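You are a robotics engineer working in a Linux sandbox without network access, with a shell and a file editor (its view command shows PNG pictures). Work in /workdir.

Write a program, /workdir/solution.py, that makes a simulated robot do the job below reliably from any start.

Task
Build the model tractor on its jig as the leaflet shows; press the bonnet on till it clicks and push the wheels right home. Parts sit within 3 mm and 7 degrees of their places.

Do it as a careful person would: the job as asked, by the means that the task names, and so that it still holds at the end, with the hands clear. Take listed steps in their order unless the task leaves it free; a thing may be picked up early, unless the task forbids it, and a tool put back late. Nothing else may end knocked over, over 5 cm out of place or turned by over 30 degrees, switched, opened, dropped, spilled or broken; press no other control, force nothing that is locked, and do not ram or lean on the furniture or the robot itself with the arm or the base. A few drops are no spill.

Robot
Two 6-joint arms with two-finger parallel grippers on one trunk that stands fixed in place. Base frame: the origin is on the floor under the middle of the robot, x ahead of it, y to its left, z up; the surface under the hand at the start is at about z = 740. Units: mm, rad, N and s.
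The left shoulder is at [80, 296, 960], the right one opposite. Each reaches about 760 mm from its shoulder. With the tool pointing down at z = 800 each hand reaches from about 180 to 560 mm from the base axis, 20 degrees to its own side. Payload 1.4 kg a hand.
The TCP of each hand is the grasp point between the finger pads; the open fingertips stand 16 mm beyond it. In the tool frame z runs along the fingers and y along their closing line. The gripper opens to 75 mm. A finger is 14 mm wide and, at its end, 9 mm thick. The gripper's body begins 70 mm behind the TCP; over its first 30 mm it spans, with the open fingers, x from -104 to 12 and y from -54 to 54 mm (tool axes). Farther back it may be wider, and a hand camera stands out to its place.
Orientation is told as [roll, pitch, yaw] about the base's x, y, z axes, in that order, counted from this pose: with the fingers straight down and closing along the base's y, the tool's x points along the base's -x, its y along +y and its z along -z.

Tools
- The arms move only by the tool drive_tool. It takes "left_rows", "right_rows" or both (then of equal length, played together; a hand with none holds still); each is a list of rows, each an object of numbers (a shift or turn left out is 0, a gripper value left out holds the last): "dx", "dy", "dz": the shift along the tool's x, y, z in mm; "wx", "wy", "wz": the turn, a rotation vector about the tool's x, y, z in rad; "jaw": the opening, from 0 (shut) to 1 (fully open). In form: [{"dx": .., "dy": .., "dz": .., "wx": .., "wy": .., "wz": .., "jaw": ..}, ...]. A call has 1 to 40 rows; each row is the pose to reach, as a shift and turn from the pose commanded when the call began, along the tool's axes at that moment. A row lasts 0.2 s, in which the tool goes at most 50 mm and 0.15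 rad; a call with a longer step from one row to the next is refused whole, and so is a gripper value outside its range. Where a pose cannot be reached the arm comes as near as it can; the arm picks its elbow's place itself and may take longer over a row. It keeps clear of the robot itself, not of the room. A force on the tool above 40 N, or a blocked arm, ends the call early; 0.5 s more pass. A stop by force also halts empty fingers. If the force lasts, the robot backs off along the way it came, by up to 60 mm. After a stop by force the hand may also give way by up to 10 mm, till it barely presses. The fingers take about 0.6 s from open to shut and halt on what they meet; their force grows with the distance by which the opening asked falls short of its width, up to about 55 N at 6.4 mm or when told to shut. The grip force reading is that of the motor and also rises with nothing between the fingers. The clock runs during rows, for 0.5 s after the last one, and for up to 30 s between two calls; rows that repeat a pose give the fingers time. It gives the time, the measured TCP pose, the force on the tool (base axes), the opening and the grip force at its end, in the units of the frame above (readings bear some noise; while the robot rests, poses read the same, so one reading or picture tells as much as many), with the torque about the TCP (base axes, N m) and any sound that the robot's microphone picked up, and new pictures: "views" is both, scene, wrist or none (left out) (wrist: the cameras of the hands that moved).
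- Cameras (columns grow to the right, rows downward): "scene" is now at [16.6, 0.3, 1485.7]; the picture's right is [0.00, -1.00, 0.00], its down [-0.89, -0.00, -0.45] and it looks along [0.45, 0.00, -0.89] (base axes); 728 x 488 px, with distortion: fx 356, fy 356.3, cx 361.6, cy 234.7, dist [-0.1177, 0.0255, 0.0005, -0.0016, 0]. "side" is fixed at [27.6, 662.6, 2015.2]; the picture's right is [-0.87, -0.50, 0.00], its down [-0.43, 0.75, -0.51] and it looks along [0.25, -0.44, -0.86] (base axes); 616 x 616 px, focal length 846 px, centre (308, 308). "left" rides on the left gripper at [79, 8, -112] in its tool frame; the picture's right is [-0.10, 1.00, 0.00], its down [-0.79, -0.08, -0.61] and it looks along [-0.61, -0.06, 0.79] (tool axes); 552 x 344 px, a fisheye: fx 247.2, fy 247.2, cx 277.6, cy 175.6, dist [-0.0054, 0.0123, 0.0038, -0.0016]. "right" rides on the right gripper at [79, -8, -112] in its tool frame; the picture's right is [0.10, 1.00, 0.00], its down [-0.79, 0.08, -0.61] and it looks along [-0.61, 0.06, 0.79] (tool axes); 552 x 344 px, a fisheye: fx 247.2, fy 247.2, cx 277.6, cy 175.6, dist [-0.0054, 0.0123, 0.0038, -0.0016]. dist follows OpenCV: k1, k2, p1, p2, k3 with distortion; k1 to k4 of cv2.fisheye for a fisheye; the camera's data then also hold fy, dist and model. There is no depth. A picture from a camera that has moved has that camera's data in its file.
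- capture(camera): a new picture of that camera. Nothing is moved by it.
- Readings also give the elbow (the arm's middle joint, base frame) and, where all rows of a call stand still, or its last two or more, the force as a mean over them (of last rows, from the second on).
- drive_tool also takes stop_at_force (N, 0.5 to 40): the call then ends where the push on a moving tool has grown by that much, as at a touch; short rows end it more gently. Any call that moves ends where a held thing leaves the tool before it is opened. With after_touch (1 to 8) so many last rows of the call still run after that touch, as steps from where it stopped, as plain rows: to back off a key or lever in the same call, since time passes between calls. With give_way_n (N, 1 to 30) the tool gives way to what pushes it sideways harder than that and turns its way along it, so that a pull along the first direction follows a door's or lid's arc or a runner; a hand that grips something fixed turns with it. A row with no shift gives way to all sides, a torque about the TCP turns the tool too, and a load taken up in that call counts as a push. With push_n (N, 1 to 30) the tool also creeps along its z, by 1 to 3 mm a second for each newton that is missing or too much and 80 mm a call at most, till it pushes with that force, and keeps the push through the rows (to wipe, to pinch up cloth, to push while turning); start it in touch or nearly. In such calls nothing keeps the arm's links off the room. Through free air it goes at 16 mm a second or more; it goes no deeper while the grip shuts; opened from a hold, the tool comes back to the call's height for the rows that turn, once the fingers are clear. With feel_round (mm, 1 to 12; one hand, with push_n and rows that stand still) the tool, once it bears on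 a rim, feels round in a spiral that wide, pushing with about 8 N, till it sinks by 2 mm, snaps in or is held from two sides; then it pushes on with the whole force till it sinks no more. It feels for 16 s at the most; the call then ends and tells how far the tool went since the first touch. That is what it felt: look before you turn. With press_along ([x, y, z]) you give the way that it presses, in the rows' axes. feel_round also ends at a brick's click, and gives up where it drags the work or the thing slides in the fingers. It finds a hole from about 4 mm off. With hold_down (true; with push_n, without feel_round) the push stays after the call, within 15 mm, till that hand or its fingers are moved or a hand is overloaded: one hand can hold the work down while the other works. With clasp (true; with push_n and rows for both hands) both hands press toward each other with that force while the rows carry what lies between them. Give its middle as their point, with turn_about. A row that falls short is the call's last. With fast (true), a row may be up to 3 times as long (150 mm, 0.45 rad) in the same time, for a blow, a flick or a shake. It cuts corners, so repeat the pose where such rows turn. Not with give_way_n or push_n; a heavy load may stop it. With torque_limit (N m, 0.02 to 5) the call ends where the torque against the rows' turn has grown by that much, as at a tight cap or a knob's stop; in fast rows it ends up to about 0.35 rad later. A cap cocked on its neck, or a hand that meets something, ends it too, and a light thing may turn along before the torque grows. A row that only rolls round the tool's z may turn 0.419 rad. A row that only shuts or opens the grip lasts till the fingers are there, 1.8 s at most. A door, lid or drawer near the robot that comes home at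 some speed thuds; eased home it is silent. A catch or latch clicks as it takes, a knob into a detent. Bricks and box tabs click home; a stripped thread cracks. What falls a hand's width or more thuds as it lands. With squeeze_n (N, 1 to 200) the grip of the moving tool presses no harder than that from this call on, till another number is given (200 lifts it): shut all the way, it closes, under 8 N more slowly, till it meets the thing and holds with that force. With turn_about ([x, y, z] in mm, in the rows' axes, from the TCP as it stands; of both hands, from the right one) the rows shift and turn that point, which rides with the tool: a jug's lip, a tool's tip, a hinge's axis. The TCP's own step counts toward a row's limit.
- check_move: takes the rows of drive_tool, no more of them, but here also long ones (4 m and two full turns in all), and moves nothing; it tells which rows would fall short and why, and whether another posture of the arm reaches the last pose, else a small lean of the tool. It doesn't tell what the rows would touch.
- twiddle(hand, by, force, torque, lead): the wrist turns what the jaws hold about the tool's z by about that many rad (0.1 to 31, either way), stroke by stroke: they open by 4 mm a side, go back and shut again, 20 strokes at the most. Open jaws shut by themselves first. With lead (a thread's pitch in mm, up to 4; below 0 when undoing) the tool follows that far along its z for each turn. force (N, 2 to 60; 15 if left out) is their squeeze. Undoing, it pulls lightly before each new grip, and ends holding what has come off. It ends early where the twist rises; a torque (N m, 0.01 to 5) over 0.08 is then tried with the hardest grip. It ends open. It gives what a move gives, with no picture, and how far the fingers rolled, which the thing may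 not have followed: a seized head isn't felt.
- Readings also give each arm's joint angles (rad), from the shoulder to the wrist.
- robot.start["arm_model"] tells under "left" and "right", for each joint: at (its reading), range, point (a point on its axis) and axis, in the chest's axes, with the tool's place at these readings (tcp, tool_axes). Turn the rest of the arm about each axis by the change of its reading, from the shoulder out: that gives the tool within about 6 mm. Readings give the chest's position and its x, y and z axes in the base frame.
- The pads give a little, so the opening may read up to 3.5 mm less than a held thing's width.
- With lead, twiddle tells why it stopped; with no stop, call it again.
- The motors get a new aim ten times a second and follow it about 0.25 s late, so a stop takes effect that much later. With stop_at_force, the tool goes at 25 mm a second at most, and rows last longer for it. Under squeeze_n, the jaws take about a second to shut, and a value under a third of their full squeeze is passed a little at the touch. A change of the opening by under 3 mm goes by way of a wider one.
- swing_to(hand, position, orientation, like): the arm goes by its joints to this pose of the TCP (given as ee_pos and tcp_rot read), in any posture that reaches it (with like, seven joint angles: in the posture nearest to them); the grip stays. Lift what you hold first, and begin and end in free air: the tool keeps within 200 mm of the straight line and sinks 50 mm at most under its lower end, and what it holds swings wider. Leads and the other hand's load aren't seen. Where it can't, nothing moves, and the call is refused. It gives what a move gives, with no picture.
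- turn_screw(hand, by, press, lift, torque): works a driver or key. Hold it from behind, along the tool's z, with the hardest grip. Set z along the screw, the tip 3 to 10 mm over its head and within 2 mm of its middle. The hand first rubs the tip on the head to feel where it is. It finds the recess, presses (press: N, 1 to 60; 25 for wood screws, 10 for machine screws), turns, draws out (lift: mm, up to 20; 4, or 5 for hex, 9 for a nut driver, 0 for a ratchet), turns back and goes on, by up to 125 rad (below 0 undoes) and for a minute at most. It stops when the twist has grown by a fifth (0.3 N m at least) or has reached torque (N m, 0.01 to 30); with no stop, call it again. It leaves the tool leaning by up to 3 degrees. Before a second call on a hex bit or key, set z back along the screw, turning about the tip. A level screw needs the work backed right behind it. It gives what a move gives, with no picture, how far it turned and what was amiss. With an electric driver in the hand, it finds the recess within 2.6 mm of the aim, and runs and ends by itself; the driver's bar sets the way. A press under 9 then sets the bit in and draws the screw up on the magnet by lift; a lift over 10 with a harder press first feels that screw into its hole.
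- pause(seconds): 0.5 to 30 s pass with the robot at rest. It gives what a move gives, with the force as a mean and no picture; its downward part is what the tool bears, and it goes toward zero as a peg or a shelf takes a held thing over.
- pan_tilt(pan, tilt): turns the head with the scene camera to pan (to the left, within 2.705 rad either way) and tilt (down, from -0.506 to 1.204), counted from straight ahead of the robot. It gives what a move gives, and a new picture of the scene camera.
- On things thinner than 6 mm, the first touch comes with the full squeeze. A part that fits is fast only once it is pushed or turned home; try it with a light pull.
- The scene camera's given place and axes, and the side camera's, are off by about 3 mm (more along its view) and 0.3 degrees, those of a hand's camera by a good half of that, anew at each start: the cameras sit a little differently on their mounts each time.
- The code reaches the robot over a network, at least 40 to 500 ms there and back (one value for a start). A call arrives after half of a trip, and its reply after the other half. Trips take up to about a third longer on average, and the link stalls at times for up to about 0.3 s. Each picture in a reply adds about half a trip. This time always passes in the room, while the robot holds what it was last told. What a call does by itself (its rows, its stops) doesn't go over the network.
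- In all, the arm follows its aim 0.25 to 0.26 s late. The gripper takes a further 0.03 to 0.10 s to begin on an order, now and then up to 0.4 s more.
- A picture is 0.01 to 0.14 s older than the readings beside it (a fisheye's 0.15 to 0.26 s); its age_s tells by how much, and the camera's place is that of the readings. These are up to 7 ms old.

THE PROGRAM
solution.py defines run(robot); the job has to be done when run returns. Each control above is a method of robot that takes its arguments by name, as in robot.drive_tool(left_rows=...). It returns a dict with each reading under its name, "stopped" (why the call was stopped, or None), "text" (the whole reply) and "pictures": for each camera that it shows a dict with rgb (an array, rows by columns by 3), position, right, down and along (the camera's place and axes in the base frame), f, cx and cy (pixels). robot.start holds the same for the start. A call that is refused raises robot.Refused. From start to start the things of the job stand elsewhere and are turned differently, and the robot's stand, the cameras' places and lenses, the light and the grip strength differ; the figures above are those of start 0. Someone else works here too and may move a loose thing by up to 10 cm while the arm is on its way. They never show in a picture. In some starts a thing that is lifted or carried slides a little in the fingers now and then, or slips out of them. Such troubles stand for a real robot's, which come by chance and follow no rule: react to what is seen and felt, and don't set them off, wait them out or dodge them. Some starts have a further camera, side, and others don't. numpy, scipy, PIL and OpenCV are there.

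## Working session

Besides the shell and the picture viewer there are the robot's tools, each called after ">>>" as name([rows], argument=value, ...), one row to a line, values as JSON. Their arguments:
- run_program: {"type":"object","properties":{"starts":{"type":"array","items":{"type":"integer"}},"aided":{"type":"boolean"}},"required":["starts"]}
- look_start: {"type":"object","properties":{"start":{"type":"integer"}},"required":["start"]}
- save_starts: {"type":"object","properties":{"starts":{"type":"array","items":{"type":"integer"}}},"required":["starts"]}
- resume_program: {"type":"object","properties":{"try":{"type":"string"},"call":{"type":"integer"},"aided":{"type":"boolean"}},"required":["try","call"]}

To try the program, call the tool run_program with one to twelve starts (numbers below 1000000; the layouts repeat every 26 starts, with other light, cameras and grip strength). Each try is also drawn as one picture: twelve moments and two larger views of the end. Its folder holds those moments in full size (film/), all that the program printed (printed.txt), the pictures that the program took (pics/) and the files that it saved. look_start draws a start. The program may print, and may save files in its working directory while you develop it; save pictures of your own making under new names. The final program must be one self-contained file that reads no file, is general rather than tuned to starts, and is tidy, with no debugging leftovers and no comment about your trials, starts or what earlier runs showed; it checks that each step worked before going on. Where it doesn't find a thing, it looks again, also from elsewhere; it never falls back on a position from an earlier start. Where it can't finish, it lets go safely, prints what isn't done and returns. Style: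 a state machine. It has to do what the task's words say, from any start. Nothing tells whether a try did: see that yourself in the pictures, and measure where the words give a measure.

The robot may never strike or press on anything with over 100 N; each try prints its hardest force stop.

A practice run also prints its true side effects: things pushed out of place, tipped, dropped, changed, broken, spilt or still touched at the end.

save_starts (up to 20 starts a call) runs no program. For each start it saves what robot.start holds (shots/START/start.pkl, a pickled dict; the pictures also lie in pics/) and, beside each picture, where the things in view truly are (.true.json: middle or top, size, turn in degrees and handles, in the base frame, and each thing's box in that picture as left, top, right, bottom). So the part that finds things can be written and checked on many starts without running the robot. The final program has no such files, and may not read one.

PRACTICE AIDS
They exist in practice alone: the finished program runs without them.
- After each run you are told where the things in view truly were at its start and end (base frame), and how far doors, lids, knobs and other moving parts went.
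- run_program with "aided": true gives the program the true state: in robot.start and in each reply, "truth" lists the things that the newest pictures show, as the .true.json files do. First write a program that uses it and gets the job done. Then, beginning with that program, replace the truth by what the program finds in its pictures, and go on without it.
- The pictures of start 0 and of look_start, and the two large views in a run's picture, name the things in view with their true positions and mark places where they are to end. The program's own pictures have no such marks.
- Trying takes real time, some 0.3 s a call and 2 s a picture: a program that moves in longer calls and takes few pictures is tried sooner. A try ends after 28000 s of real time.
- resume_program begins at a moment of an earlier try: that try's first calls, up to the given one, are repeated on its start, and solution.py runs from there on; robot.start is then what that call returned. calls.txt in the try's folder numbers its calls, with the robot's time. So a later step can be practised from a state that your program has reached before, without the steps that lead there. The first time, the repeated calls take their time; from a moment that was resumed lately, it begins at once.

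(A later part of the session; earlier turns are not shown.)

```bash
cd /workdir; cat src/85_fit* src/90_job* src/20_kin*
```

```text
# ----------------------------------------------------------------------------------------------
# Fitting a held part into its slot: short strokes, each aimed by what both hands' cameras show
# ----------------------------------------------------------------------------------------------
class Search:
    """Odds for where a hole truly lies, across the way in, from where the pictures put it."""

    STEP = 0.15

    def __init__(self, way_out):
        first = unit(np.cross(way_out, EY))
        a, b = np.mgrid[-22:23, -22:23] * self.STEP
        self.places = a[..., None] * first + b[..., None] * np.cross(way_out, first)
        self.odds = (1 + (a * a + b * b) / 0.6) ** -2.2

    def missed_at(self, place):
        self.odds *= 0.15 + 0.85 / (1 + np.exp(np.minimum((0.7 - size(self.places - place)) / 0.12, 50)))

    @property
    def best(self):
        return self.places.reshape(-1, 3)[ndimage.gaussian_filter(self.odds, 0.65 / self.STEP, mode='constant').argmax()]


class Fitting:
    def __init__(self, hands, thing, slot, seat):
        self.hands, self.cell, self.thing, self.slot = hands, hands.cell, thing, slot
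        self.arm, self.eyes = thing.hand, [thing.hand]
        self.turn = inv(self.cell.slot_pose(slot)[0]) @ seat
        reachable = [hover for hover in HOVERS if self.arm.links_for(self.tool_at(slot.depth + hover))[1] > 0.06]
        self.hover = max(reachable, default=min(HOVERS))

    @property
    def way_out(self):
        return self.cell.slot_pose(self.slot)[1]

    @property
    def seat(self):
        """The chosen one of the poses, all alike, in which the part sits in its slot."""
        return self.cell.slot_pose(self.slot)[0] @ self.turn

    def nose(self, T):
        return apply(T, -self.slot.nose * self.way_out @ self.seat[:3, :3])

    def offset(self):
        """How far the part's nose is from home: along the way out, and across it."""
        off = self.nose(self.thing.pose) - self.nose(self.seat)
        return off @ self.way_out, off - self.way_out * (off @ self.way_out)

    def entered(self):
        height, aside = self.offset()
        return height < self.slot.depth - 2.2 and size(aside) < 3

    def tool_at(self, height, aside=0.0):
        return shifted(self.seat, self.way_out * height + aside) @ inv(self.thing.grip)

    def look(self):
        """New views from the hands, and from them the pose of what the part goes onto."""
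        views = [self.cell.look(arm) for arm in self.eyes]
        self.base_share = self.cell.follow_base(self.cell.thing(self.slot.on), views)
        return views

    def watch(self, wide=False):
        views = self.look()
        if self.base_share < FAIR_SHARE - 0.07:
            raise Setback(f'the {self.slot.on} is not where it was')
        share = self.hands.measure_grip(self.thing, views, wide)
        if share < FAIR_SHARE and not wide:
            share = self.hands.measure_grip(self.thing, views, True)
        if share < FAIR_SHARE:
            raise Setback(f'the {self.thing.kind} is not in the hand as it should be')
        return share

    def post_observer(self):
        """Puts the other hand where it sees the part's leading side from a new direction, if it can."""
        cell, arm, thing, way_out, tool = self.cell, self.arm, self.thing, self.way_out, self.tool_at(0)
        skin = apply(shifted(self.seat, way_out * (self.slot.depth + 3)), thing.shape.skin)
        leading = skin[np.argsort(skin @ way_out)[:len(skin) // 2]]
        own = unit(leading.mean(0) - apply(arm.tool, arm.mount[:3, 3]))
        swept = [body for T in (tool, backed(tool)) for body in arm.bodies(arm.links_for(T)[0])]
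        with suppress(Setback):
            self.eyes = [arm, cell.go_to_see([cell.other(arm)], leading[::len(leading) // 25], cell.bodies(thing),
                                             lambda d: 2 * np.abs(d @ own) + 1.5 * (d @ way_out) ** 2, 150, 330, swept)]

    def approach(self):
        cell, arm = self.cell, self.arm
        cell.park(cell.other(arm))
        arm.aim = self.tool_at(0)
        cell.travel(arm, arm.links_for(self.tool_at(self.slot.depth + self.hover))[0])
        self.post_observer()
        self.watch(wide=True)

    def enter(self):
        """Brings the part's nose into the mouth of its slot."""
        cell, arm, depth, way_out = self.cell, self.arm, self.slot.depth, self.way_out
        arm.retreat = SimpleNamespace(tool=arm.tool, opening=open_for(self.thing.width))
        stroke, search = cell.stroke(arm, self.tool_at(depth + 5), way_out, self.hover - 5, 8.5), Search(way_out)
        cell.strike(stroke, stroke.goal)
        arm.learn_lags(stroke.ways)
        share = self.watch()
        bias = gap(stroke.goal, arm.tool)
        note('  hover', off(self.thing.pose, self.seat), '%.2f' % share, 'bias', bias[:3], np.degrees(bias[3:]), 'base %.2f' % self.base_share, show(cell.chassis.pose), len(self.eyes))
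        for strokes in range(2, 12):
            aim = nudged(self.tool_at(depth - 3.5, search.best), -bias)
            cell.strike(stroke, aim)
            share = self.watch()
            height, aside = self.offset()
            note('  peck', search.best, '%.1f' % (height - depth), aside, off(self.thing.pose, self.seat), '%.2f' % share, cell.robot.file)
            if size(aside) > 9 or height > depth + 12:
                break
            if self.entered():
                return
            miss = gap(aim, arm.tool)[:3] - bias[:3]
            bias[:3] += (miss - way_out * (miss @ way_out)) / min(strokes, 3)
            if size(aside - search.best) < 1.7:
                cell.wiggle(arm, shifted(arm.tool, -5.5 * way_out + (search.best - aside) / 2), way_out)
                share = self.watch()
                note('  wiggle %.1f' % (self.offset()[0] - depth), self.offset()[1], '%.2f %.2f' % (share, self.base_share), show(cell.chassis.pose))
                if self.entered():
                    return
            search.missed_at(aside)
        raise Setback(f'the {self.thing.kind} does not go in')

    def push_home(self):
        cell, slot = self.cell, self.slot
        for force in slot.force * np.array([1, 1.6, 2.2]):
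            reply = cell.press(self.arm, self.tool_at(0), self.nose(self.thing.pose), -self.way_out * force)
            share = self.watch()
            note('  pressed %.0f' % force, off(self.thing.pose, self.seat), '%.2f' % share, reply[self.arm.side + '_force'], 'base', show(cell.chassis.pose), cell.robot.file)
            height, aside = self.offset()
            if size(aside) > 3.5:
                raise Setback(f'the {self.thing.kind} has missed its slot')
            if height < 0.8 and (cell.latched or not slot.clicks):
                return
# ----------------------------------------------------------------------------------------------
# The job as a state machine: each state does one step, checks it, and names the state to follow
# ----------------------------------------------------------------------------------------------
SETBACKS_PER_STEP, REPAIRS_PER_PART = 10, 3


class Job:
    def __init__(self, robot):
        self.cell = Cell(robot)
        self.survey, self.hands = Survey(self.cell), Hands(self.cell)
        self.todo, self.repairs, self.setbacks = list(SLOTS), [], 0
        self.ready = self.clearing = False
        self.part = self.step = self.fitting = None

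    def advance(self, state):
        try:
            return getattr(self, state)()
        except (Setback, self.cell.robot.Refused) as trouble:
            print(f'{state}: {trouble}')
            self.setbacks += 1
            return 'recover' if self.setbacks <= SETBACKS_PER_STEP else 'give_up'

    def settle(self):
        """The arms have done what they were at."""
        for arm in self.cell.arms:
            arm.aim = arm.retreat = None

    def reopen(self, thing):
        """Puts a fitted part back at the head of the list, unless it was seen to often enough."""
        if self.repairs.count(thing.slot.name) >= REPAIRS_PER_PART:
            return False
        self.repairs.append(thing.slot.name)
        self.todo, self.part, thing.slot = [thing.slot, *self.todo], thing, None
        return True

    def set_up(self):
        cell, survey = self.cell, self.survey
        for arm in cell.arms:
            cell.follow(arm, [arm.home], 32)
        survey.find_board()
        survey.take_stock()
        for arm in cell.arms:
            survey.calibrate(arm)
        survey.find_chassis()
        self.ready = True
        return 'choose'

    def choose(self):
        cell, self.clearing = self.cell, False
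        bonnet = cell.thing('bonnet')
        if bonnet.slot and not cell.latched and self.reopen(bonnet):
            return 'grip_again'
        if not self.todo:
            return 'inspect'
        self.survey.take_stock()
        parts = [thing for thing in cell.loose() if thing.kind == self.todo[0].kind]
        found = [thing for thing in parts if thing.place is not None]
        if not found:
            self.survey.search(parts[0])
            return 'choose'
        self.part = min(found, key=lambda thing: len(found) > 1 and Plan(cell, thing, self.todo[0]).price)
        return 'plan' if self.part.examined else 'examine'

    def examine(self):
        self.survey.examine(self.part)
        return 'plan'

    def plan(self):
        cell, part = self.cell, self.part
        self.settle()
        if self.clearing:
            self.step = easiest_rest(cell, part) if part.hand else easiest_take(cell, part, EZ * LIFT)
        else:
            self.step = Plan(cell, part, self.todo[0]).step
        if self.step:
            return self.step.kind
        if self.clearing:
            return 'give_up'
        self.setbacks += 1
        return 'make_room' if self.setbacks <= SETBACKS_PER_STEP else 'give_up'

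    def make_room(self):
        """No grasp will do: a held part is set down to be taken anew, else a neighbour in its way is set aside."""
        cell, part = self.cell, self.part
        self.clearing = True
        if part.hand:
            return 'plan'
        neighbours = [thing for thing in cell.loose() if thing is not part and thing.place is not None]
        for thing in sorted(neighbours, key=lambda thing: size(thing.middle - part.middle))[:4]:
            place, thing.place = thing.place, None
            helps, thing.place = Plan(cell, part, self.todo[0]).step, place
            if helps:
                self.part = thing
                return 'plan' if thing.examined else 'examine'
        for arm in cell.arms:
            arm.letdowns = []
        part.examined = False
        raise Setback(f'no grasp takes the {part.kind} to its place')

    def take(self):
        self.hands.take(self.part, self.step)
        return 'plan'

    def hand_over(self):
        self.hands.hand_over(self.part, self.step)
        return 'plan'

    def put_down(self):
        self.hands.put_down(self.part, self.step.place)
        self.survey.examine(self.part)
        return 'choose' if self.clearing else 'plan'

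    def insert(self):
        self.fitting = Fitting(self.hands, self.part, self.todo[0], self.step.place)
        self.fitting.approach()
        return 'enter'

    def enter(self):
        self.fitting.enter()
        return 'push_home'

    def push_home(self):
        self.fitting.push_home()
        return 'release'

    def release(self):
        self.hands.let_go(self.part)
        if self.survey.seating(self.part, self.todo[0], self.fitting.look()) == 'home':
            return 'tick_off'
        return 'check'

    def check(self):
        """A closer look at a part that may or may not be in its slot."""
        part, slot = self.part, self.todo[0]
        pts = cube(self.cell.slot_pose(slot)[0][:3, 3], 15)
        views = self.survey.look_over(pts, ((0.3, -0.7, -0.7), (0.3, 0.7, -0.7)))
        verdict = self.survey.seating(part, slot, views)
        if verdict == 'away':
            part.forget()
            raise Setback(f'the {part.kind} is not in its slot')
        return 'tick_off' if verdict == 'home' or self.repairs.count(slot.name) >= REPAIRS_PER_PART else 'grip_again'

    def grip_again(self):
        cell, part, slot = self.cell, self.part, self.todo[0]
        print(f'the {part.kind} is not right home')
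        self.repairs.append(slot.name)
        step = easiest_take(cell, part, cell.slot_pose(slot)[1])
        if step is None:
            return 'tick_off'
        self.hands.grip(part, step)
        self.fitting = Fitting(self.hands, part, slot, cell.nearest_seat(slot, part.pose))
        return 'push_home'

    def tick_off(self):
        self.settle()
        self.part.slot, self.part, self.setbacks = self.todo.pop(0), None, 0
        return 'choose'

    def inspect(self):
        """Looks the whole tractor over, and sees again to a part that has come out of place."""
        views = self.survey.look_over(cube((0, 0, 30), 70), ((0.7, 0, -0.7), (0, -0.7, -0.7), (0, 0.7, -0.7)))
        amiss = [thing for thing in self.cell.things[1:] if thing.slot and not thing.slot.covered
                 and (self.survey.seating(thing, thing.slot, views) != 'home' or thing.slot.clicks > self.cell.latched)]
        if any(self.reopen(thing) for thing in amiss):
            return 'check'
        self.todo = [thing.slot for thing in amiss]
        return 'finish'

    def recover(self):
        cell, part = self.cell, self.part
        for arm in cell.arms:
            self.hands.withdraw(arm)
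        if not self.ready:
            return 'set_up'
        if part and part.hand:
            self.clearing |= not self.hands.finds_grip(part)
            cell.park(*cell.arms)
            cell.look_from_head()
            return 'plan'
        if part and part.place is not None and not part.examined:
            slot = self.todo[0]
            if apart(part.place, cell.slot_pose(slot)[0])[0] < slot.depth + 25:
                return 'check'
            if part.overview is None:
                part.forget()
        return 'choose'

    def give_up(self):
        """Sets down what is held, where it can."""
        for arm in self.cell.arms:
            with suppress(Setback, self.cell.robot.Refused):
                self.hands.withdraw(arm)
                held = self.cell.held_by(arm)
                step = held and easiest_rest(self.cell, held)
                if step:
                    self.hands.put_down(held, step.place)
        return 'finish'

    def finish(self):
        with suppress(Setback, self.cell.robot.Refused):
            self.cell.park(*self.cell.arms)
        print('not done: ' + '; '.join(slot.name for slot in self.todo) if self.todo else 'the tractor is built')


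def run(robot):
    job, state = Job(robot), 'set_up'
    while state:
        state = job.advance(state)
# ----------------------------------------------------------------------------------------------
# Kinematics of one arm (base frame)
# ----------------------------------------------------------------------------------------------
JOINTS = [0, 1, 3, 4, 5, 6]


def read_pose(reply, side):
    return pose(reply[side + '_ee_pos'], Rotation.from_euler('xyz', reply[side + '_tcp_rot']).as_matrix() @ TOOL_DOWN)


def cross_matrix(a):
    return np.array([[0, -a[2], a[1]], [a[2], 0, -a[0]], [-a[1], a[0], 0]])


def angle_about(axis, u, v):
    """The turn about the axis that takes u nearest to v."""
    return np.arctan2(np.cross(u, v) @ axis, (u * v).sum(-1) - (u @ axis) * (v @ axis))


def swung(axis, angle, v):
    c, s = np.cos(angle)[..., None], np.sin(angle)[..., None]
    return v * c + np.cross(axis, v) * s + axis * np.asarray(v @ axis)[..., None] * (1 - c)


class Chain:
    """Forward and inverse kinematics; joint angles may come in batches."""

    def __init__(self, start, side):
        model = start['arm_model'][side]
        chest = pose(start['chest position'], np.array(start['chest axes'], float).T)
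        self.at = np.array(model['at'])[JOINTS]
        self.lo, self.hi = np.array(model['range'])[JOINTS].T
        self.axes = unit(np.array(model['axis'])[JOINTS] @ chest[:3, :3].T)
        self.points = apply(chest, np.array(model['point'])[JOINTS])
        self.tool = chest @ pose(model['tcp'], Rotation.from_matrix(np.array(model['tool_axes']).T).as_matrix())
        self.K = [cross_matrix(a) for a in self.axes]

    def frames(self, q):
        """Tool poses, and the joints' axes and points."""
        q = np.asarray(q, float)
        R, p = np.broadcast_to(np.eye(3), q.shape[:-1] + (3, 3)), np.zeros(q.shape[:-1] + (3,))
        axes, points = [], []
        for i, K in enumerate(self.K):
            axes.append(R @ self.axes[i])
            points.append(R @ self.points[i] + p)
            a = (q[..., i] - self.at[i])[..., None, None]
            R = R @ (np.eye(3) + np.sin(a) * K + (1 - np.cos(a)) * (K @ K))
            p = points[-1] - R @ self.points[i]
        T = np.zeros(q.shape[:-1] + (4, 4))
        T[..., :3, :3], T[..., :3, 3], T[..., 3, 3] = R @ self.tool[:3, :3], R @ self.tool[:3, 3] + p, 1
        return T, np.stack(axes, -2), np.stack(points, -2)

    def fk(self, q):
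        return self.frames(q)[0]

    def fk_jacobian(self, q):
        T, axes, points = self.frames(q)
        J = np.concatenate([np.cross(axes, T[..., None, :3, 3] - points), axes], -1)
        return T, np.swapaxes(J, -1, -2)

    def polish(self, goal, q, rounds=4):
        """Newton steps toward one tool pose."""
        for _ in range(rounds):
            T, J = self.fk_jacobian(q)
            q = q + np.linalg.solve(J, gap(T, goal))
        return q

    def ik(self, T):
        """Joint angles for tool poses (elbow up), and each one's margin (rad) to the ends of its travel."""
        a, P = self.axes, self.points
        wrist = P[5] + a[5] * np.dot(P[4] - P[5], a[5])
        W = T[..., :3, :3] @ apply(inv(self.tool), wrist) + T[..., :3, 3]
        d0 = angle_about(a[0], wrist - P[0], W - P[0])
        W = P[0] + swung(a[0], -d0, W - P[0])
        roll = swung(a[0], -d0, T[..., :3, :3] @ (self.tool[:3, :3].T @ a[5]))
        side = swung(a[0], -d0, T[..., :3, :3] @ (self.tool[:3, :3].T @ a[4]))
        lean = np.cross(a[4], a[5]) @ a[1]
        d4 = np.sign(lean) * (np.arcsin(np.clip(roll @ a[1], -1, 1)) - np.arcsin(a[5] @ a[1]))
        pitch = angle_about(a[1], swung(a[4], d4, a[5]), roll)
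        d5 = angle_about(a[5], a[4], swung(a[4], -d4, swung(a[1], -pitch, side)))
        flat = np.eye(3) - np.outer(a[1], a[1])
        reach = (W - swung(a[1], pitch, wrist - P[3]) - P[1]) @ flat
        upper, fore = (P[2] - P[1]) @ flat, (P[3] - P[2]) @ flat
        cosine = ((reach ** 2).sum(-1) - upper @ upper - fore @ fore) / (2 * size(upper) * size(fore))
        bend = np.arccos(np.clip(cosine, -1, 1))
        d2 = bend - angle_about(a[1], upper, fore)
        d1 = angle_about(a[1], upper + swung(a[1], d2, fore), reach)
        q = self.at + np.stack([d0, d1, d2, pitch - d1 - d2, d4, d5], -1)
        middle = (self.lo + self.hi) / 2
        q = (q - middle + np.pi) % (2 * np.pi) - np.pi + middle
        margin = np.minimum(np.minimum(q - self.lo, self.hi - q).min(-1), 0.5 * (bend - 0.25))
        return q, np.minimum(margin, np.minimum(1 - cosine, 1 + cosine) * 20)
```

```bash
cd /workdir; cat src/68_sur* src/55_world* src/47_slots*; cat dev/hooks.py dev/x.py dev/lg.sh
```

```text
# ----------------------------------------------------------------------------------------------
# Finding the board and the parts
# ----------------------------------------------------------------------------------------------
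MAT_HEIGHT = 750.0
HEAD_AIMS = [(0, 1.05), (0, 0.9), (0.3, 1.0), (-0.3, 1.0), (0, 1.2), (0.6, 0.9), (-0.6, 0.9)]
SEARCH_SPOTS = [(60, -60), (60, 60), (120, -230), (-20, -250), (-100, 0), (100, 260), (-60, 280), (0, 420), (0, -420)]


def cube(middle, half):
    return np.asarray(middle) + box(pm(half), pm(half), (0, half), '')[0][0]


def slanted(d):
    """A price for directions of view: least for one that is steep, but clear of the glare from above."""
    return 6 * (d[:, 2] + 0.83) ** 2 + 8 * np.maximum(-d[:, 2] - 0.9, 0)


def differs(pts, before, after):
    """Whether the colours at some points have changed from one view to another."""
    colours = [view.colours(view.pixels(pts)[0][None])[0] for view in (before, after)]
    return (size(colours[0] - colours[1]) > 45).mean() > 0.15


class Survey:
    def __init__(self, cell):
        self.cell, self.mistakes = cell, []

    def find_board(self):
        for pan, tilt in HEAD_AIMS:
            board = find_board(self.cell.ask('pan_tilt', pan=pan, tilt=tilt)['pictures']['scene'], MAT_HEIGHT)
            if board is not None:
                return self.cell.set_board(board)
        raise Setback('the board is not to be seen')

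    def calibrate(self, arm):
        """Looks at the mat's corners and at the chassis, to learn where the camera and the fingers truly are."""
        cell = self.cell
        targets = [(-60, 230 * arm.sign, 0), (100, 230 * arm.sign, 0), (0, 70, 50), (0, -55, 60)]
        for attempt in range(9):
            if len(arm.calibration.samples) < len(targets):
                cell.go_to_see([arm], cube(targets[len(arm.calibration.samples)], 20), [],
                               lambda d: 2 * (d[:, 2] + 1) + cell.random.random(len(d)), 200, 300)
                view = cell.look(arm)
                if attempt == 0:
                    self.find_fingers(arm, view)
        cell.park(arm)
        if len(arm.calibration.samples) < len(targets):
            raise Setback(f"the {arm.side} camera does not find the mat's grid")

    @staticmethod
    def find_fingers(arm, view):
        fingers = Shape(both_sides(moved(FINGER.solids, pose(EY * arm.opening / 2)), 1), 2)
        view = copy(view)
        view.cam, view.eye, view.robot, view.trust = arm.read_mount, arm.read_mount[:3, 3], [(PALM, pose())], 1.0
        fit = fit_edges(fingers, pose(), [view], [], leeway(1.7, 0.2))
        arm.mount = inv(fit.pose) @ arm.read_mount
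        note('mount', show(fit.pose), '%.2f' % fit.share)

    def find_chassis(self):
        if self.cell.follow_base(self.cell.chassis, self.cell.views) < FAIR_SHARE:
            raise Setback('the chassis is not on its jig')

    def take_stock(self):
        """From the head: notices which loose parts have moved, and finds those whose places are not known."""
        cell = self.cell
        cell.park(*cell.arms)
        view = cell.look_from_head()
        for thing in cell.loose():
            if thing.overview and thing.place is not None and differs(apply(thing.place, thing.shape.skin), thing.overview, view):
                note('changed', thing.kind)
                thing.forget()
            thing.overview = view
        self.find_in_holders(view)
        self.find_in(view)

    def find_in_holders(self, view):
        cell = self.cell
        for thing in cell.missing():
            for place in HOLDERS.get(thing.kind, []):
                if not any(size(T[:3, 3] - place) < 15 for shape, T in cell.bodies() if shape is thing.shape):
                    patch = Patch(view, place + thing.shape.middle, 80, 1.5, cell.bodies())
                    found = match(thing.shape, pose(place), [patch], 3)
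                    note('holder', thing.kind, '%.2f' % found.quality)
                    if found.quality > 0.06:
                        thing.place = pose(place)
                        break

    def find_in(self, view):
        cell = self.cell
        if not cell.missing():
            return
        patch = Patch(view, np.array([60, 0, 8.0]), (280, 560), 2.0, cell.bodies())
        for thing in cell.missing():
            spots = [spot for spot in patch.spots(thing.kind)
                     if not any(kind == thing.kind and size(spot[:2] - at[:2]) < 20 for kind, at in self.mistakes)]
            rivals = sum(MAIN_PAINTS[other.kind] == MAIN_PAINTS[thing.kind] for other in cell.missing())
            found = max((recognise(thing.kind, spot, [view], cell.bodies(), 4 + 0.5 * thing.shape.radius)
                         for spot in spots[:rivals + 1]), key=lambda found: found.worth, default=None)
            if found and found.quality > 0.15:
                thing.place = found.pose
                patch.allow_for(*thing.body)

    def search(self, thing):
        """Looks round with the hands for a part that the head does not see."""
        cell = self.cell
        for x, y in SEARCH_SPOTS:
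            with suppress(Setback):
                arm = cell.go_to_see(cell.arms, cube((x, y, 0), 45), cell.bodies(), lambda d: d[:, 0] + d[:, 2], 230, 330)
                self.find_in(cell.look(arm))
                cell.park(arm)
            if thing.place is not None:
                return
        self.mistakes = []
        raise Setback(f'the {thing.kind} is not to be seen')

    def examine(self, thing):
        """Finds how a part lies, from two sides or more; and its neighbours too, where they show."""
        cell, views = self.cell, []
        spot, pts = thing.middle, apply(thing.place, thing.shape.skin[::len(thing.shape.skin) // 25])
        for _ in range(4):
            seen = np.array([unit(spot - view.eye) for view in views] + [EZ])
            arm = cell.go_to_see(cell.arms, pts, cell.bodies(thing),
                                 lambda d: slanted(d) + 12 * np.maximum(d @ seen.T - 0.75, 0).sum(1), 160, 260)
            views.append(cell.look(arm))
            if len(views) > 1 and self.identify(thing, views):
                break
        else:
            self.mistakes.append((thing.kind, spot))
            thing.forget()
        if not thing.examined:
            raise Setback(f'the {thing.kind} is not where it seemed to be')
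        for other in cell.loose():
            if other.place is not None and not other.examined and size(other.middle - spot) < 130:
                pts = apply(other.place, other.shape.skin)
                if all(view.sees(pts, cell.bodies(other)).mean() > 0.7 for view in views):
                    self.identify(other, views)

    def look_over(self, pts, directions):
        """Views of some points on the tractor, from near each of the directions."""
        cell, views = self.cell, []
        for direction in unit(directions):
            with suppress(Setback):
                views.append(cell.look(cell.go_to_see(cell.arms, pts, [], lambda d: 6 * (1 - d @ direction), 170, 290)))
        if not views:
            raise Setback('no hand can look at the tractor')
        cell.follow_base(cell.chassis, views)
        return views

    def seating(self, thing, slot, views):
        """Measures a part at its slot, and tells whether it is 'home', 'near' to that or 'away'."""
        cell = self.cell
        seat, way_out = cell.nearest_seat(slot, thing.place), cell.slot_pose(slot)[1]
        guesses = [seat, shifted(seat, way_out * 4), shifted(seat, way_out * slot.depth * 0.7)]
        guesses += [thing.place] * bool(apart(thing.place, seat)[0] < slot.depth + 8)
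        fit = max((fit_edges(thing.shape, guess, views, cell.bodies(thing), leeway(1.2, 2.5)) for guess in guesses),
                  key=lambda fit: fit.share - apart(fit.pose, seat)[0] / 100)
        distance, angle = apart(fit.pose, seat)
        note('  seating', slot.name, off(fit.pose, seat), '%.2f %.0f' % (fit.share, fit.length), cell.robot.file)
        if fit.length < 12:
            return 'home'
        if fit.share < FAIR_SHARE:
            return 'away'
        thing.place = fit.pose
        return 'home' if distance < 2.2 and angle < 6.5 else 'near'

    def identify(self, thing, views):
        """Sets the pose of the part that the views show at a thing's place: itself, or one of its paint and size."""
        cell = self.cell
        rivals = {other.kind: other for other in cell.loose() if not other.examined and other.kind not in HOLDERS
                  and MAIN_PAINTS[other.kind] == MAIN_PAINTS[thing.kind]}
        found, which = max(((recognise(kind, thing.middle, views, cell.bodies(thing), 4 + 0.4 * thing.shape.radius), other)
                            for kind, other in {**rivals, thing.kind: thing}.items()), key=lambda pair: pair[0].worth)
        note('  identify', thing.kind, which.kind, 'q%.2f e%.2f' % (found.quality, found.share), show(found.pose))
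        if found.share < 0.42 or found.quality < (0.3 if found.share < 0.58 else 0.12):
            return False
        thing.forget()
        which.place, which.examined = found.pose, True
        return True
# ----------------------------------------------------------------------------------------------
# The things of the job, and the room that they leave to the arms
# ----------------------------------------------------------------------------------------------
class Thing:
    """A part: at a place of its own, or held by a hand (then grip is its pose in the tool's frame)."""

    def __init__(self, kind, place=None):
        self.kind, self.shape, self.place = kind, SHAPES[kind], place
        self.hand = self.grip = self.first_grip = self.width = self.slot = self.overview = None
        self.examined = False

    @property
    def pose(self):
        return self.hand.tool @ self.grip if self.hand else self.place

    @property
    def body(self):
        return self.shape, self.pose

    @property
    def middle(self):
        return apply(self.pose, self.shape.middle)

    def hold(self, hand, grip, width):
        self.hand, self.grip, self.first_grip, self.width, self.overview = hand, grip, grip, width, None

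    def drop(self):
        print(f'the {self.kind} has left the {self.hand.side} hand')
        self.place, self.hand, self.examined = self.pose, None, False

    def forget(self):
        self.place = self.hand = self.grip = self.slot = None
        self.examined = False


def ground_distance(pts):
    return np.minimum(pts[..., 2] - TABLE_Z, np.maximum(beyond_mat(pts) - 2, pts[..., 2]))


def furniture_distance(pts):
    """From the leaflet, which stands behind the board, and from the wall."""
    x, y, z = np.moveaxis(pts, -1, 0)
    return np.minimum(np.maximum(np.maximum(217 + 0.344 * z - 0.94 * x, np.abs(y) - 212), z - 255), y - SIDE_WALL)


def trunk_distance(pts):
    """From the robot's own deck and the stands of its arms, for points in the base frame."""
    beyond = np.abs(pts) - (160, 420, 870)
    deck = size(np.maximum(beyond, 0)) + np.minimum(beyond.max(-1), 0)
    return np.minimum(deck, np.maximum(np.hypot(pts[..., 0] - 60, np.abs(pts[..., 1]) - 300) - 70, pts[..., 2] - 1000))


class Obstacles:
    """Bodies at rest, to be kept clear of."""

    def __init__(self, bodies):
        self.shapes = [shape for shape, _ in bodies]
        self.inverses = inv(np.array([T for _, T in bodies]))
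        self.middles = np.array([apply(T, shape.middle) for shape, T in bodies])
        self.lo, self.hi, self.radii = (np.array([getattr(shape, key) for shape in self.shapes])[:, None]
                                        for key in ('lo', 'hi', 'radius'))

    def distance(self, moving, limit=FIELD_RANGE, rough=False):
        """The least distance, up to a limit, for each pose of the moving bodies; rough: of corners only."""
        least = np.full(len(moving[0][1]), limit)
        for shape, poses in moving:
            middles = apply(self.inverses, apply(poses, shape.middle))
            near = size(np.maximum(np.maximum(self.lo - middles, middles - self.hi), 0)) < shape.radius + limit
            if near.any():
                near &= shape.outside(apply(inv(poses), self.middles)).T < self.radii + limit
            for i in np.nonzero(near.any(1))[0]:
                other, close = self.shapes[i], np.nonzero(near[i] & (least > -2))[0]
                ours, theirs = (shape.corners, other.corners) if rough else (shape.skin, other.skin)
                for first in range(0, len(close), 200):
                    some = close[first:first + 200]
                    there = self.inverses[i] @ poses[some]
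                    least[some] = np.minimum.reduce([least[some], other.nearness(there, ours, limit),
                                                     shape.nearness(inv(there), theirs, limit)])
        return least


def hand_bodies(tools, opening, finger=FINGER_HULL, palm=PALM_HULL):
    return [(finger, T) for T in finger_poses(tools, opening)] + [(palm, tools)]


def corners(bodies):
    return np.concatenate([apply(T, shape.corners) for shape, T in bodies], -2)


def outline_points(bodies):
    return np.concatenate([apply(T, shape.sparse_skin) for shape, T in bodies], -2)


class Berth:
    """The robot keeps its arms much farther apart than their size asks; so distances from an arm count for less."""

    SCALE = 0.37

    def __init__(self, bodies):
        self.tree = KDTree(np.vstack([apply(T, shape.skin) for shape, T in bodies]))

    def distance(self, moving):
        far = FIELD_RANGE / self.SCALE
        return self.tree.query(outline_points(moving), eps=0.1, distance_upper_bound=far)[0].min(-1) * self.SCALE
# ----------------------------------------------------------------------------------------------
# The leaflet's steps
# ----------------------------------------------------------------------------------------------
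def slot(name, place, depth, force=5.0, way_out=EZ, nose=0.0, on='chassis', clicks=False, covered=False):
    """Where a part belongs on what carries it, how deep it goes in, the push for it, the way that it comes out,
    and how far its leading face lies from its origin."""
    return SimpleNamespace(name=name, kind=name.split(',')[0], place=place, depth=depth, force=force,
                           way_out=np.asarray(way_out, float), nose=nose, on=on, clicks=clicks, covered=covered)


SIDES = ((1, 'right'), (-1, 'left'))
SLOTS = [
    slot('radiator', pose((0, 80.9, 45.9)), 5.8, covered=True),
    slot('engine', pose((0, 39.8, 45.9)), 4.9, covered=True),
    slot('bonnet', pose((0, 44.8, 71.9)), 14, 14, clicks=True),
    slot('exhaust', pose((0, 17.1, 22.0)), 9.6, on='bonnet'),
    slot('seat', pose((0, -56, 63.7)), 9.0),
    slot('steering wheel', pose((0, -16, 93.9)), 11.3),
    *[slot(f'mudguard, {side}', spin(EZ, 90 - 90 * s, (28 * s, -55, 58.7)), 10.0) for s, side in SIDES],
    *[slot(f'front wheel, {side}', pose((40.2 * s, 70, 32)), 16.4, 3, s * EX, 6.5) for s, side in SIDES],
    *[slot(f'rear wheel, {side}', pose((47 * s, -55, 50)), 24.2, 3, s * EX, 10.9) for s, side in SIDES],
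]
# ---- development hooks (never in the final file) ----
import pickle, glob, os, time, json
np.set_printoptions(precision=1, suppress=True, linewidth=170)
NAMES={'engine block':'engine','radiator':'radiator','exhaust stack':'exhaust','steering wheel':'steering wheel','tractor seat':'seat','mudguard':'mudguard','big rear wheel':'rear wheel','small front wheel':'front wheel','bonnet':'bonnet','tractor chassis':'chassis'}
CENTRE={'bonnet':(0,0,16),'seat':(0,-0.8,19),'mudguard':(7,0,20.2),'engine':(0,0,15),'radiator':(0,0,20),'steering wheel':(0,0,6),'exhaust':(0,0,26),'front wheel':(0,0,0),'rear wheel':(0,0,0),'chassis':(0,0,66)}
def from_truth(t,B):
    kind=NAMES[t['name']]; R=spin(EZ,t['yaw']+90)
    if t.get('tilt',0)>45:
        if kind in('mudguard','engine'): R=R@spin(EY,-90 if abs(t['tilt']-90)<20 or kind=='engine' else 60)
        if kind=='radiator': R=R@spin(EX,90)
        if kind=='seat': R=R@spin(EX,69)
    return kind,pose(np.array(t['centre'])-B[:3,3])@R@pose(-np.array(CENTRE[kind],float))
_files={}
class Spy:
    def __init__(self,robot,count=0): self.__dict__.update(robot=robot,count=count,start=robot.start,Refused=robot.Refused,last=robot.start,truth=robot.start.get('truth'),file=None,skips=0)
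    def __getattr__(self,name):
        f=getattr(self.robot,name)
        def call(**k):
            self.count+=1; r=f(**k); self.last=r
            if r.get('truth'): self.truth=r['truth']
            if name!='drive_tool' and 'heard' in r['text']: note('   >>',self.count,name,first(r['text'])[:100])
            if name=='drive_tool':
                t=first(r['text']).strip(' |')
                if t and (t!=self.__dict__.get('said') or 'heard' in t): note('   >>',self.count,t[:300])
                self.said=t
            for cam,p in (r.get('pictures') or {}).items():
                fs=sorted(glob.glob(f'pics/*_{cam}.png'),key=lambda f:int(f[5:].split('_')[0]))
                if fs: _files[id(p['rgb'])]=(p['rgb'],os.path.abspath(fs[-1])); self.file=fs[-1]
            for key in list(_files)[:-80]: del _files[key]
            return r
        return call
def _shapes():
    d={k:v for k,v in globals().items() if isinstance(v,Shape)}; d.update({'S'+k:v for k,v in SHAPES.items()}); d.update({'F%d'%i:f[0] for i,f in enumerate(FIXTURES)}); d.update({'slot%d'%i:s for i,s in enumerate(SLOTS)}); return d
def snap(name,obj,spy):
    ids={id(v):k for k,v in _shapes().items()}
    class P(pickle.Pickler):
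        def persistent_id(self,o):
            if o is spy: return ('robot',)
            if isinstance(o,type) and globals().get(o.__name__) is o and o.__module__==Shape.__module__: return ('class',o.__name__)
            if id(o) in ids: return ('shape',ids[id(o)])
            if isinstance(o,np.ndarray) and id(o) in _files: return ('rgb',_files[id(o)][1])
    with open(f'snap_{spy.count:04d}_{name}.pkl'.replace(' ',''),'wb') as f: P(f).dump(obj)
def unsnap(path,spy=None):
    sh=_shapes()
    class U(pickle.Unpickler):
        def persistent_load(self,k):
            if k[0]=='robot': return spy
            if k[0]=='class': return globals()[k[1]]
            if k[0]=='shape': return sh[k[1]]
            if not os.path.exists(k[1]): return np.zeros((488,728,3) if 'scene' in k[1] else (344,552,3),np.uint8)
            rgb=cv2.imread(k[1])[:,:,::-1].copy(); _files[id(rgb)]=(rgb,k[1]); return rgb
    path=sorted(glob.glob(path))[-1]
    if spy: spy.count=int(os.path.basename(path).split('_')[1])
    o=U(open(path,'rb')).load()
    if spy:
        job=o[0]
        for a in job.cell.arms:
            if a.side+'_ee_pos' in spy.start: assert apart(a.chain.fk(a.q),read_pose(spy.start,a.side))[0]<4,'snapshot does not match the call'
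    return o
def show(T,ref=None):
    d=gap(np.eye(4),T if ref is None else inv(ref)@T); return '(%.1f %.1f %.1f|%.1f %.1f %.1f)'%(*d[:3],*np.degrees(d[3:]))
def first(text): return ' | '.join(l for l in text.split('\n') if not l.startswith(('left_','right_','t:','chest','head')) and 'joints allow' not in l)
_print=print
def note(*a):
    with open('log.txt','a') if 'runs/' in os.getcwd() else open('/dev/stdout','a') as f: _print(*a,file=f)
def print(*a,**k):
    if not str(a[0]).startswith(tuple(k+':' for k in vars(Job))) or 'runs/' not in os.getcwd(): _print(*a,**k)
    if 'runs/' in os.getcwd(): note('!!',*a)
def drive_job(job,state,spy,stop=()):
    while state and state not in stop:
        t0=time.process_time(); w0=time.time(); snap(state,(job,state),spy); c0=spy.count
        name=job.todo[0].name if job.todo else ''
        if state not in('plan',): note(f'[{c0}] {state} {name}')
        new=job.advance(state)
        if state=='give_up' and spy.truth and len(job.todo)>1 and spy.skips<1: spy.skips+=1; print('SKIP',job.todo.pop(0).name); job.setbacks=0; job.part=None; new='choose'
        if state=='tick_off' and spy.truth: tell_fit(job,name)
        if state in('set_up',) or time.process_time()-t0>20: note(f'    ({state}: cpu {time.process_time()-t0:.0f} real {time.time()-w0:.0f})')
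        state=new
    snap('end',(job,state),spy)
def start_number(): return int(os.getcwd().split('start')[-1])
def slots_named(*names): return [next(s for s in SLOTS if s.name==n) for n in names]
def tell_truth(job,kind=None):
    job.cell.robot.capture(camera='scene')
    for t in job.cell.robot.truth or []:
        k=NAMES.get(t['name'])
        if k and (kind is None or k in kind): note('   truth',k,np.array(t['centre'])-job.cell.board[:3,3],t['yaw'],t.get('tilt'))
def tell_fit(job,name):
    T={}
    for t in job.cell.robot.truth: T.setdefault(NAMES.get(t['name']),[]).append(t)
    if 'chassis' in T: c=T['chassis'][0]; note('   truth chassis',c['centre'],c['yaw'],c.get('tilt'))
def off(T,ref):
    d=gap(ref,T); return '[%.1f %.1f %.1f|%.1f %.1f %.1f]'%(*d[:3],*np.degrees(d[3:]))
def run(robot):
    spy=Spy(robot); job=Job(spy)
    drive_job(job,'set_up',spy)
    import resource; print('rss',resource.getrusage(resource.RUSAGE_SELF).ru_maxrss//1024,'cpu %.0f'%time.process_time())
#!/bin/bash
# lg.sh run start fromcall tocall
awk -v a=$3 -v b=$4 '/^\[[0-9]+\]/{c=substr($1,2)+0} c>=a&&c<=b' /workdir/runs/$1_start$2/log.txt | grep -v "^holder\|^mount\|truth ch\|board \[" | sed 's/pics\///; s/\.png//; s/  */ /g' | cut -c1-${5:-150}
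```

```bash
cd /workdir; ls runs | tail -12; grep -n "SHORT" runs/030_start18/log.txt | head -8; grep -n "SHORT" runs/030_start19/log.txt | head -8; cat dev/world.py
```

```text
028_start23
028_start3
028_start6
029_start0
029_start1
029_start2
030_start1
030_start10
030_start18
030_start19
030_start3
030_start6
238:  SHORT row 1: the arm is stretched; short by 15.0 mm and 0.035 rad; another posture of the arm reaches the last pose)
242:  SHORT row 1: the arm is stretched; short by 12.0 mm and 0.035 rad; another posture of the arm reaches the last pose)
246:  SHORT row 1: the arm is stretched; short by 12.0 mm and 0.035 rad; another posture of the arm reaches the last pose)
250:  SHORT row 1: the arm is stretched; short by 12.0 mm and 0.035 rad; another posture of the arm reaches the last pose)
254:  SHORT row 1: the arm is stretched; short by 12.0 mm and 0.035 rad; another posture of the arm reaches the last pose)
258:  SHORT row 1: the arm is stretched; short by 12.0 mm and 0.035 rad; another posture of the arm reaches the last pose)
262:  SHORT row 1: the arm is stretched; short by 12.0 mm and 0.035 rad; another posture of the arm reaches the last pose)
266:  SHORT row 1: the arm is stretched; short by 12.0 mm and 0.035 rad; another posture of the arm reaches the last pose)
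361:  SHORT row 1: the arm can't take that pose from this posture; short by 13.0 mm and 0.017 rad; another posture of the 
365:  SHORT row 1: the arm can't take that pose from this posture; short by 13.0 mm and 0.017 rad; another posture of the 
369:  SHORT row 1: the arm can't take that pose from this posture; short by 13.0 mm and 0.017 rad; another posture of the 
373:  SHORT row 1: the arm can't take that pose from this posture; short by 13.0 mm and 0.017 rad; another posture of the 
377:  SHORT row 1: the arm can't take that pose from this posture; short by 13.0 mm and 0.017 rad; another posture of the 
381:  SHORT row 1: the arm can't take that pose from this posture; short by 13.0 mm and 0.017 rad; another posture of the 
385:  SHORT row 1: the arm can't take that pose from this posture; short by 13.0 mm and 0.017 rad; another posture of the 
389:  SHORT row 1: the arm can't take that pose from this posture; short by 13.0 mm and 0.017 rad; another posture of the 
exec(open('/workdir/dev/lib.py').read())
import inspect
def use(*fs):
    for f in fs: exec(compile(open('/workdir/dev/'+f).read(),f,'exec'),inspect.stack()[1].frame.f_globals)
use('hooks.py')
def fake_cell(s):
    st=pickle.load(open(f'/workdir/shots/{s}/start.pkl','rb')); c=Cell(SimpleNamespace(start=st)); B=board_true(s); c.set_board(B)
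    for a in c.arms: a.q=a.home.copy()
    c.things=[c.chassis]
    for t in truths(s%26):
        if t['name'] in NAMES and 'chassis' not in t['name']: c.things.append(Thing(*from_truth(t,B)))
    return c
def closeup(v,target,span,bodies=(),others=(),px=440,g=0.7,text=''):
    z=np.asarray(target,float)-v.eye; dist=norm(z); z=unit(z); x=unit(np.cross(z,EZ if z[2]>-0.97 else EX)); R=np.stack([x,np.cross(z,x),z],1); f=px*dist/span; q=(np.arange(px)-px/2+0.5)/f
    uv=v.lens.project(np.stack([*np.meshgrid(q,q),np.ones((px,px))],-1)@R.T@v.cam[:3,:3]).astype(np.float32)
    im=gam(cv2.remap(v.rgb,uv,None,cv2.INTER_LANCZOS4)[:,:,::-1].copy(),g)
    for k,(sh,T) in enumerate(bodies):
        E=sh.edges; eye=apply(inv(T),v.eye); d=E.p-eye; a,b=(E.n1*unit(d)).sum(1),(E.n2*unit(d)).sum(1)
        i=np.nonzero((a*b<0)|(E.sharp&(np.maximum(a,b)<-0.12)))[0]; i=i[v.sees(apply(T,E.p[i]),[o for o in others if o[0] is not sh])]; i=i[sh.hits(eye,unit(d[i]))[0]>size(d[i])-0.8]
        cc=(apply(T,E.p[i])-v.eye)@R
        for p in cc[:,:2]/cc[:,2:]*f+px/2-0.5: cv2.circle(im,(int(p[0]*8),int(p[1]*8)),7,[(0,255,0),(255,0,255),(0,255,255),(255,128,0)][k%4],-1,cv2.LINE_AA,3)
    cv2.putText(im,text or '%.0f'%dist,(5,15),0,0.45,(0,255,255)); return im
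def out(ims,cols=3,f='a'): mont(ims,f'/workdir/v/{f}.png',cols,1)
def surveys(run='020'):
    return {int(f.split('start')[1].split('/')[0]):unsnap(f) for f in sorted(glob.glob(f'/workdir/runs/{run}_start*/snap*survey.pkl'))}
def relocated(run='020'):
    S=surveys(run); f=f'/workdir/dev/cams{run}.pkl'
    if not os.path.exists(f):
        D={}
        for s,c in S.items():
            for a in c.arms:
                vs=[(i,v) for i,v in enumerate(c.views) if v.arm is a and v.trust==1]; k=Calibration(a.chain,a.mount,c.board)
                for (i,v),(q,sl,cam,w) in zip(vs,a.calibration.samples):
                    r=locate_camera(v.rgb,v.lens,k.camera(q,sl)[0],k.spread(q,sl))
                    if r: k.learn(q,sl,*r); D[s,i]=k.camera(q,sl)[0]
                D[s,a.side]=(k.terms,k.doubt,k.samples,k.rest)
        pickle.dump(D,open(f,'wb'))
    D=pickle.load(open(f,'rb'))
    for s,c in S.items():
        for a in c.arms: k=a.calibration; k.terms,k.doubt,k.samples,k.rest=D[s,a.side]
        for v in c.views+[c.head_view]: v.balance=white_balance(v.rgb,np.ones(3))
        v.cam=Grid(v.rgb,v.lens).settle(shifted(v.cam,-5*EZ),(3,2.5,2,2,1.5,1.5,1.5,1.2,1.2))[0]; v.eye=v.cam[:3,3]
        for i,v in enumerate(c.views):
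            if (s,i) in D: M=D[s,i]@inv(v.cam); v.cam=D[s,i]; v.eye=v.cam[:3,3]; n=0 if v.arm.side=='left' else 9; v.robot=[(sh,M@T if n<=j<n+9 else T) for j,(sh,T) in enumerate(v.robot)]
            else: v.trust=0.05
    return S
def versus(kind,T,tr,B):
    c=apply(T,CENTRE[kind])-(np.array(tr['centre'])-B[:3,3]); tilt=np.degrees(np.arccos(np.clip(T[2,2],-1,1))); yaw=np.degrees(np.arctan2(-T[1,1],-T[0,1]))
    per={'engine':180,'radiator':180,'steering wheel':120,'exhaust':1e-3}.get(kind,360)
    return c,tilt-tr.get('tilt',0),(yaw-tr['yaw']+per/2)%per-per/2
def loose(c): return [(t,tr) for t,tr in zip(c.things[1:],[t for t in c.truth if t['name'] in NAMES and 'chassis' not in t['name']])]
def outline(im,lens,cam,bodies,col=(0,255,0),s=1.0,off=(0,0)):
    for sh,T in bodies:
        for v,_ in sh.solids:
            p=apply(inv(cam)@T,v)
            if p[:,2].min()<5: continue
            uv=((lens.project(p)-off+0.5)*s-0.5)
            cv2.polylines(im,[(cv2.convexHull(uv.astype(np.float32))*8).astype(np.int32)],True,col,1,cv2.LINE_AA,3)
def job_of(run,start,name='end'):
    return unsnap(f'/workdir/runs/{run}_start{start}/snap_*{name}.pkl')[0]
def why(c,arm,th,site,some,way_out,spare,over=8):
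    tools=((site@symmetries(th.kind))[:,None]@some.tools).reshape(-1,4,4); op=np.tile(open_for(some.widths,spare),len(symmetries(th.kind))); w=np.tile(some.widths,len(symmetries(th.kind)))
    k=tools[:,2,2]<0.2; tools,op,w=tools[k],op[k],w[k]
    k=arm.chain.ik(c.board@tools)[1]>-0.05; tools,op,w=tools[k],op[k],w[k]
    if not len(tools): return 'unreachable'
    ends=np.stack([tools,backed(tools),shifted(tools,way_out),shifted(tools,-over*unit(way_out))]); links,m=arm.links_for(ends,1)
    bulk=corners(arm.limbs(links[:3],ends[:3])+[(PALM_HULL,ends[:3])]); whole=np.concatenate([bulk,corners(hand_bodies(ends[:3],op)[:2])],-2); ob=Obstacles(c.bodies(th))
    x,y,z=np.moveaxis(whole,-1,0)
    D=dict(reach=(m.min(0)-0.06)*100,tip=ground_distance(corners(hand_bodies(tools,op,FINGER,PALM))).min(-1)+0.5,bulk=ground_distance(bulk).min((0,2))-5,furn=furniture_distance(whole).min((0,2))-1,trunk=arm.trunk_room(links[[1,2]],op).min(0)-6,
      obst=np.min([ob.distance(hand_bodies(p,op),12.0) for p in (tools,backed(tools,20),backed(tools),shifted(tools,way_out))],0)-0.5)
    A=np.array(list(D.values())); ok=(A>=0).all(0); i=np.minimum(A,0).sum(0).argmax() if not ok.any() else A.min(0).argmax()
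    return f'{ok.sum()}/{len(tools)} best w{w[i]:.0f} z{np.round(tools[i,:3,2],1)} '+' '.join(f'{k}:{v[i]:.0f}' for k,v in D.items() if v[i]<0)
def why2(c,arm,th,site,some,way_out,spare,leans=None):
    o=[]
    for w in np.unique(some.widths):
        k=some.widths==w; tools=some.tools[k]
        if leans is not None: tools=np.concatenate([tools@l for l in leans if abs(l[1,2])*(w+15)<9])
        r=why(c,arm,th,site,SimpleNamespace(tools=tools,widths=np.full(len(tools),w)),way_out,spare)
        if r!='unreachable' and sum(map(float,[x.split(':')[1] for x in r.split() if ':' in x]))>-25: o.append(r.replace('best ',''))
    return arm.side[0]+': '+' | '.join(o)
def built(s,n):
    c=fake_cell(s)
    for t in c.things[1:]:
        if t.kind not in HOLDERS: t.place=set_down(t.shape,t.place) if beyond_mat(t.middle)>30 or beyond_mat(t.middle)<-30 else t.place
    for sl in SLOTS[:n]:
        t=[t for t in c.things if t.kind==sl.kind and not t.slot][0]; t.slot=sl; t.place=c.slot_pose(sl)[0]
    return c
```

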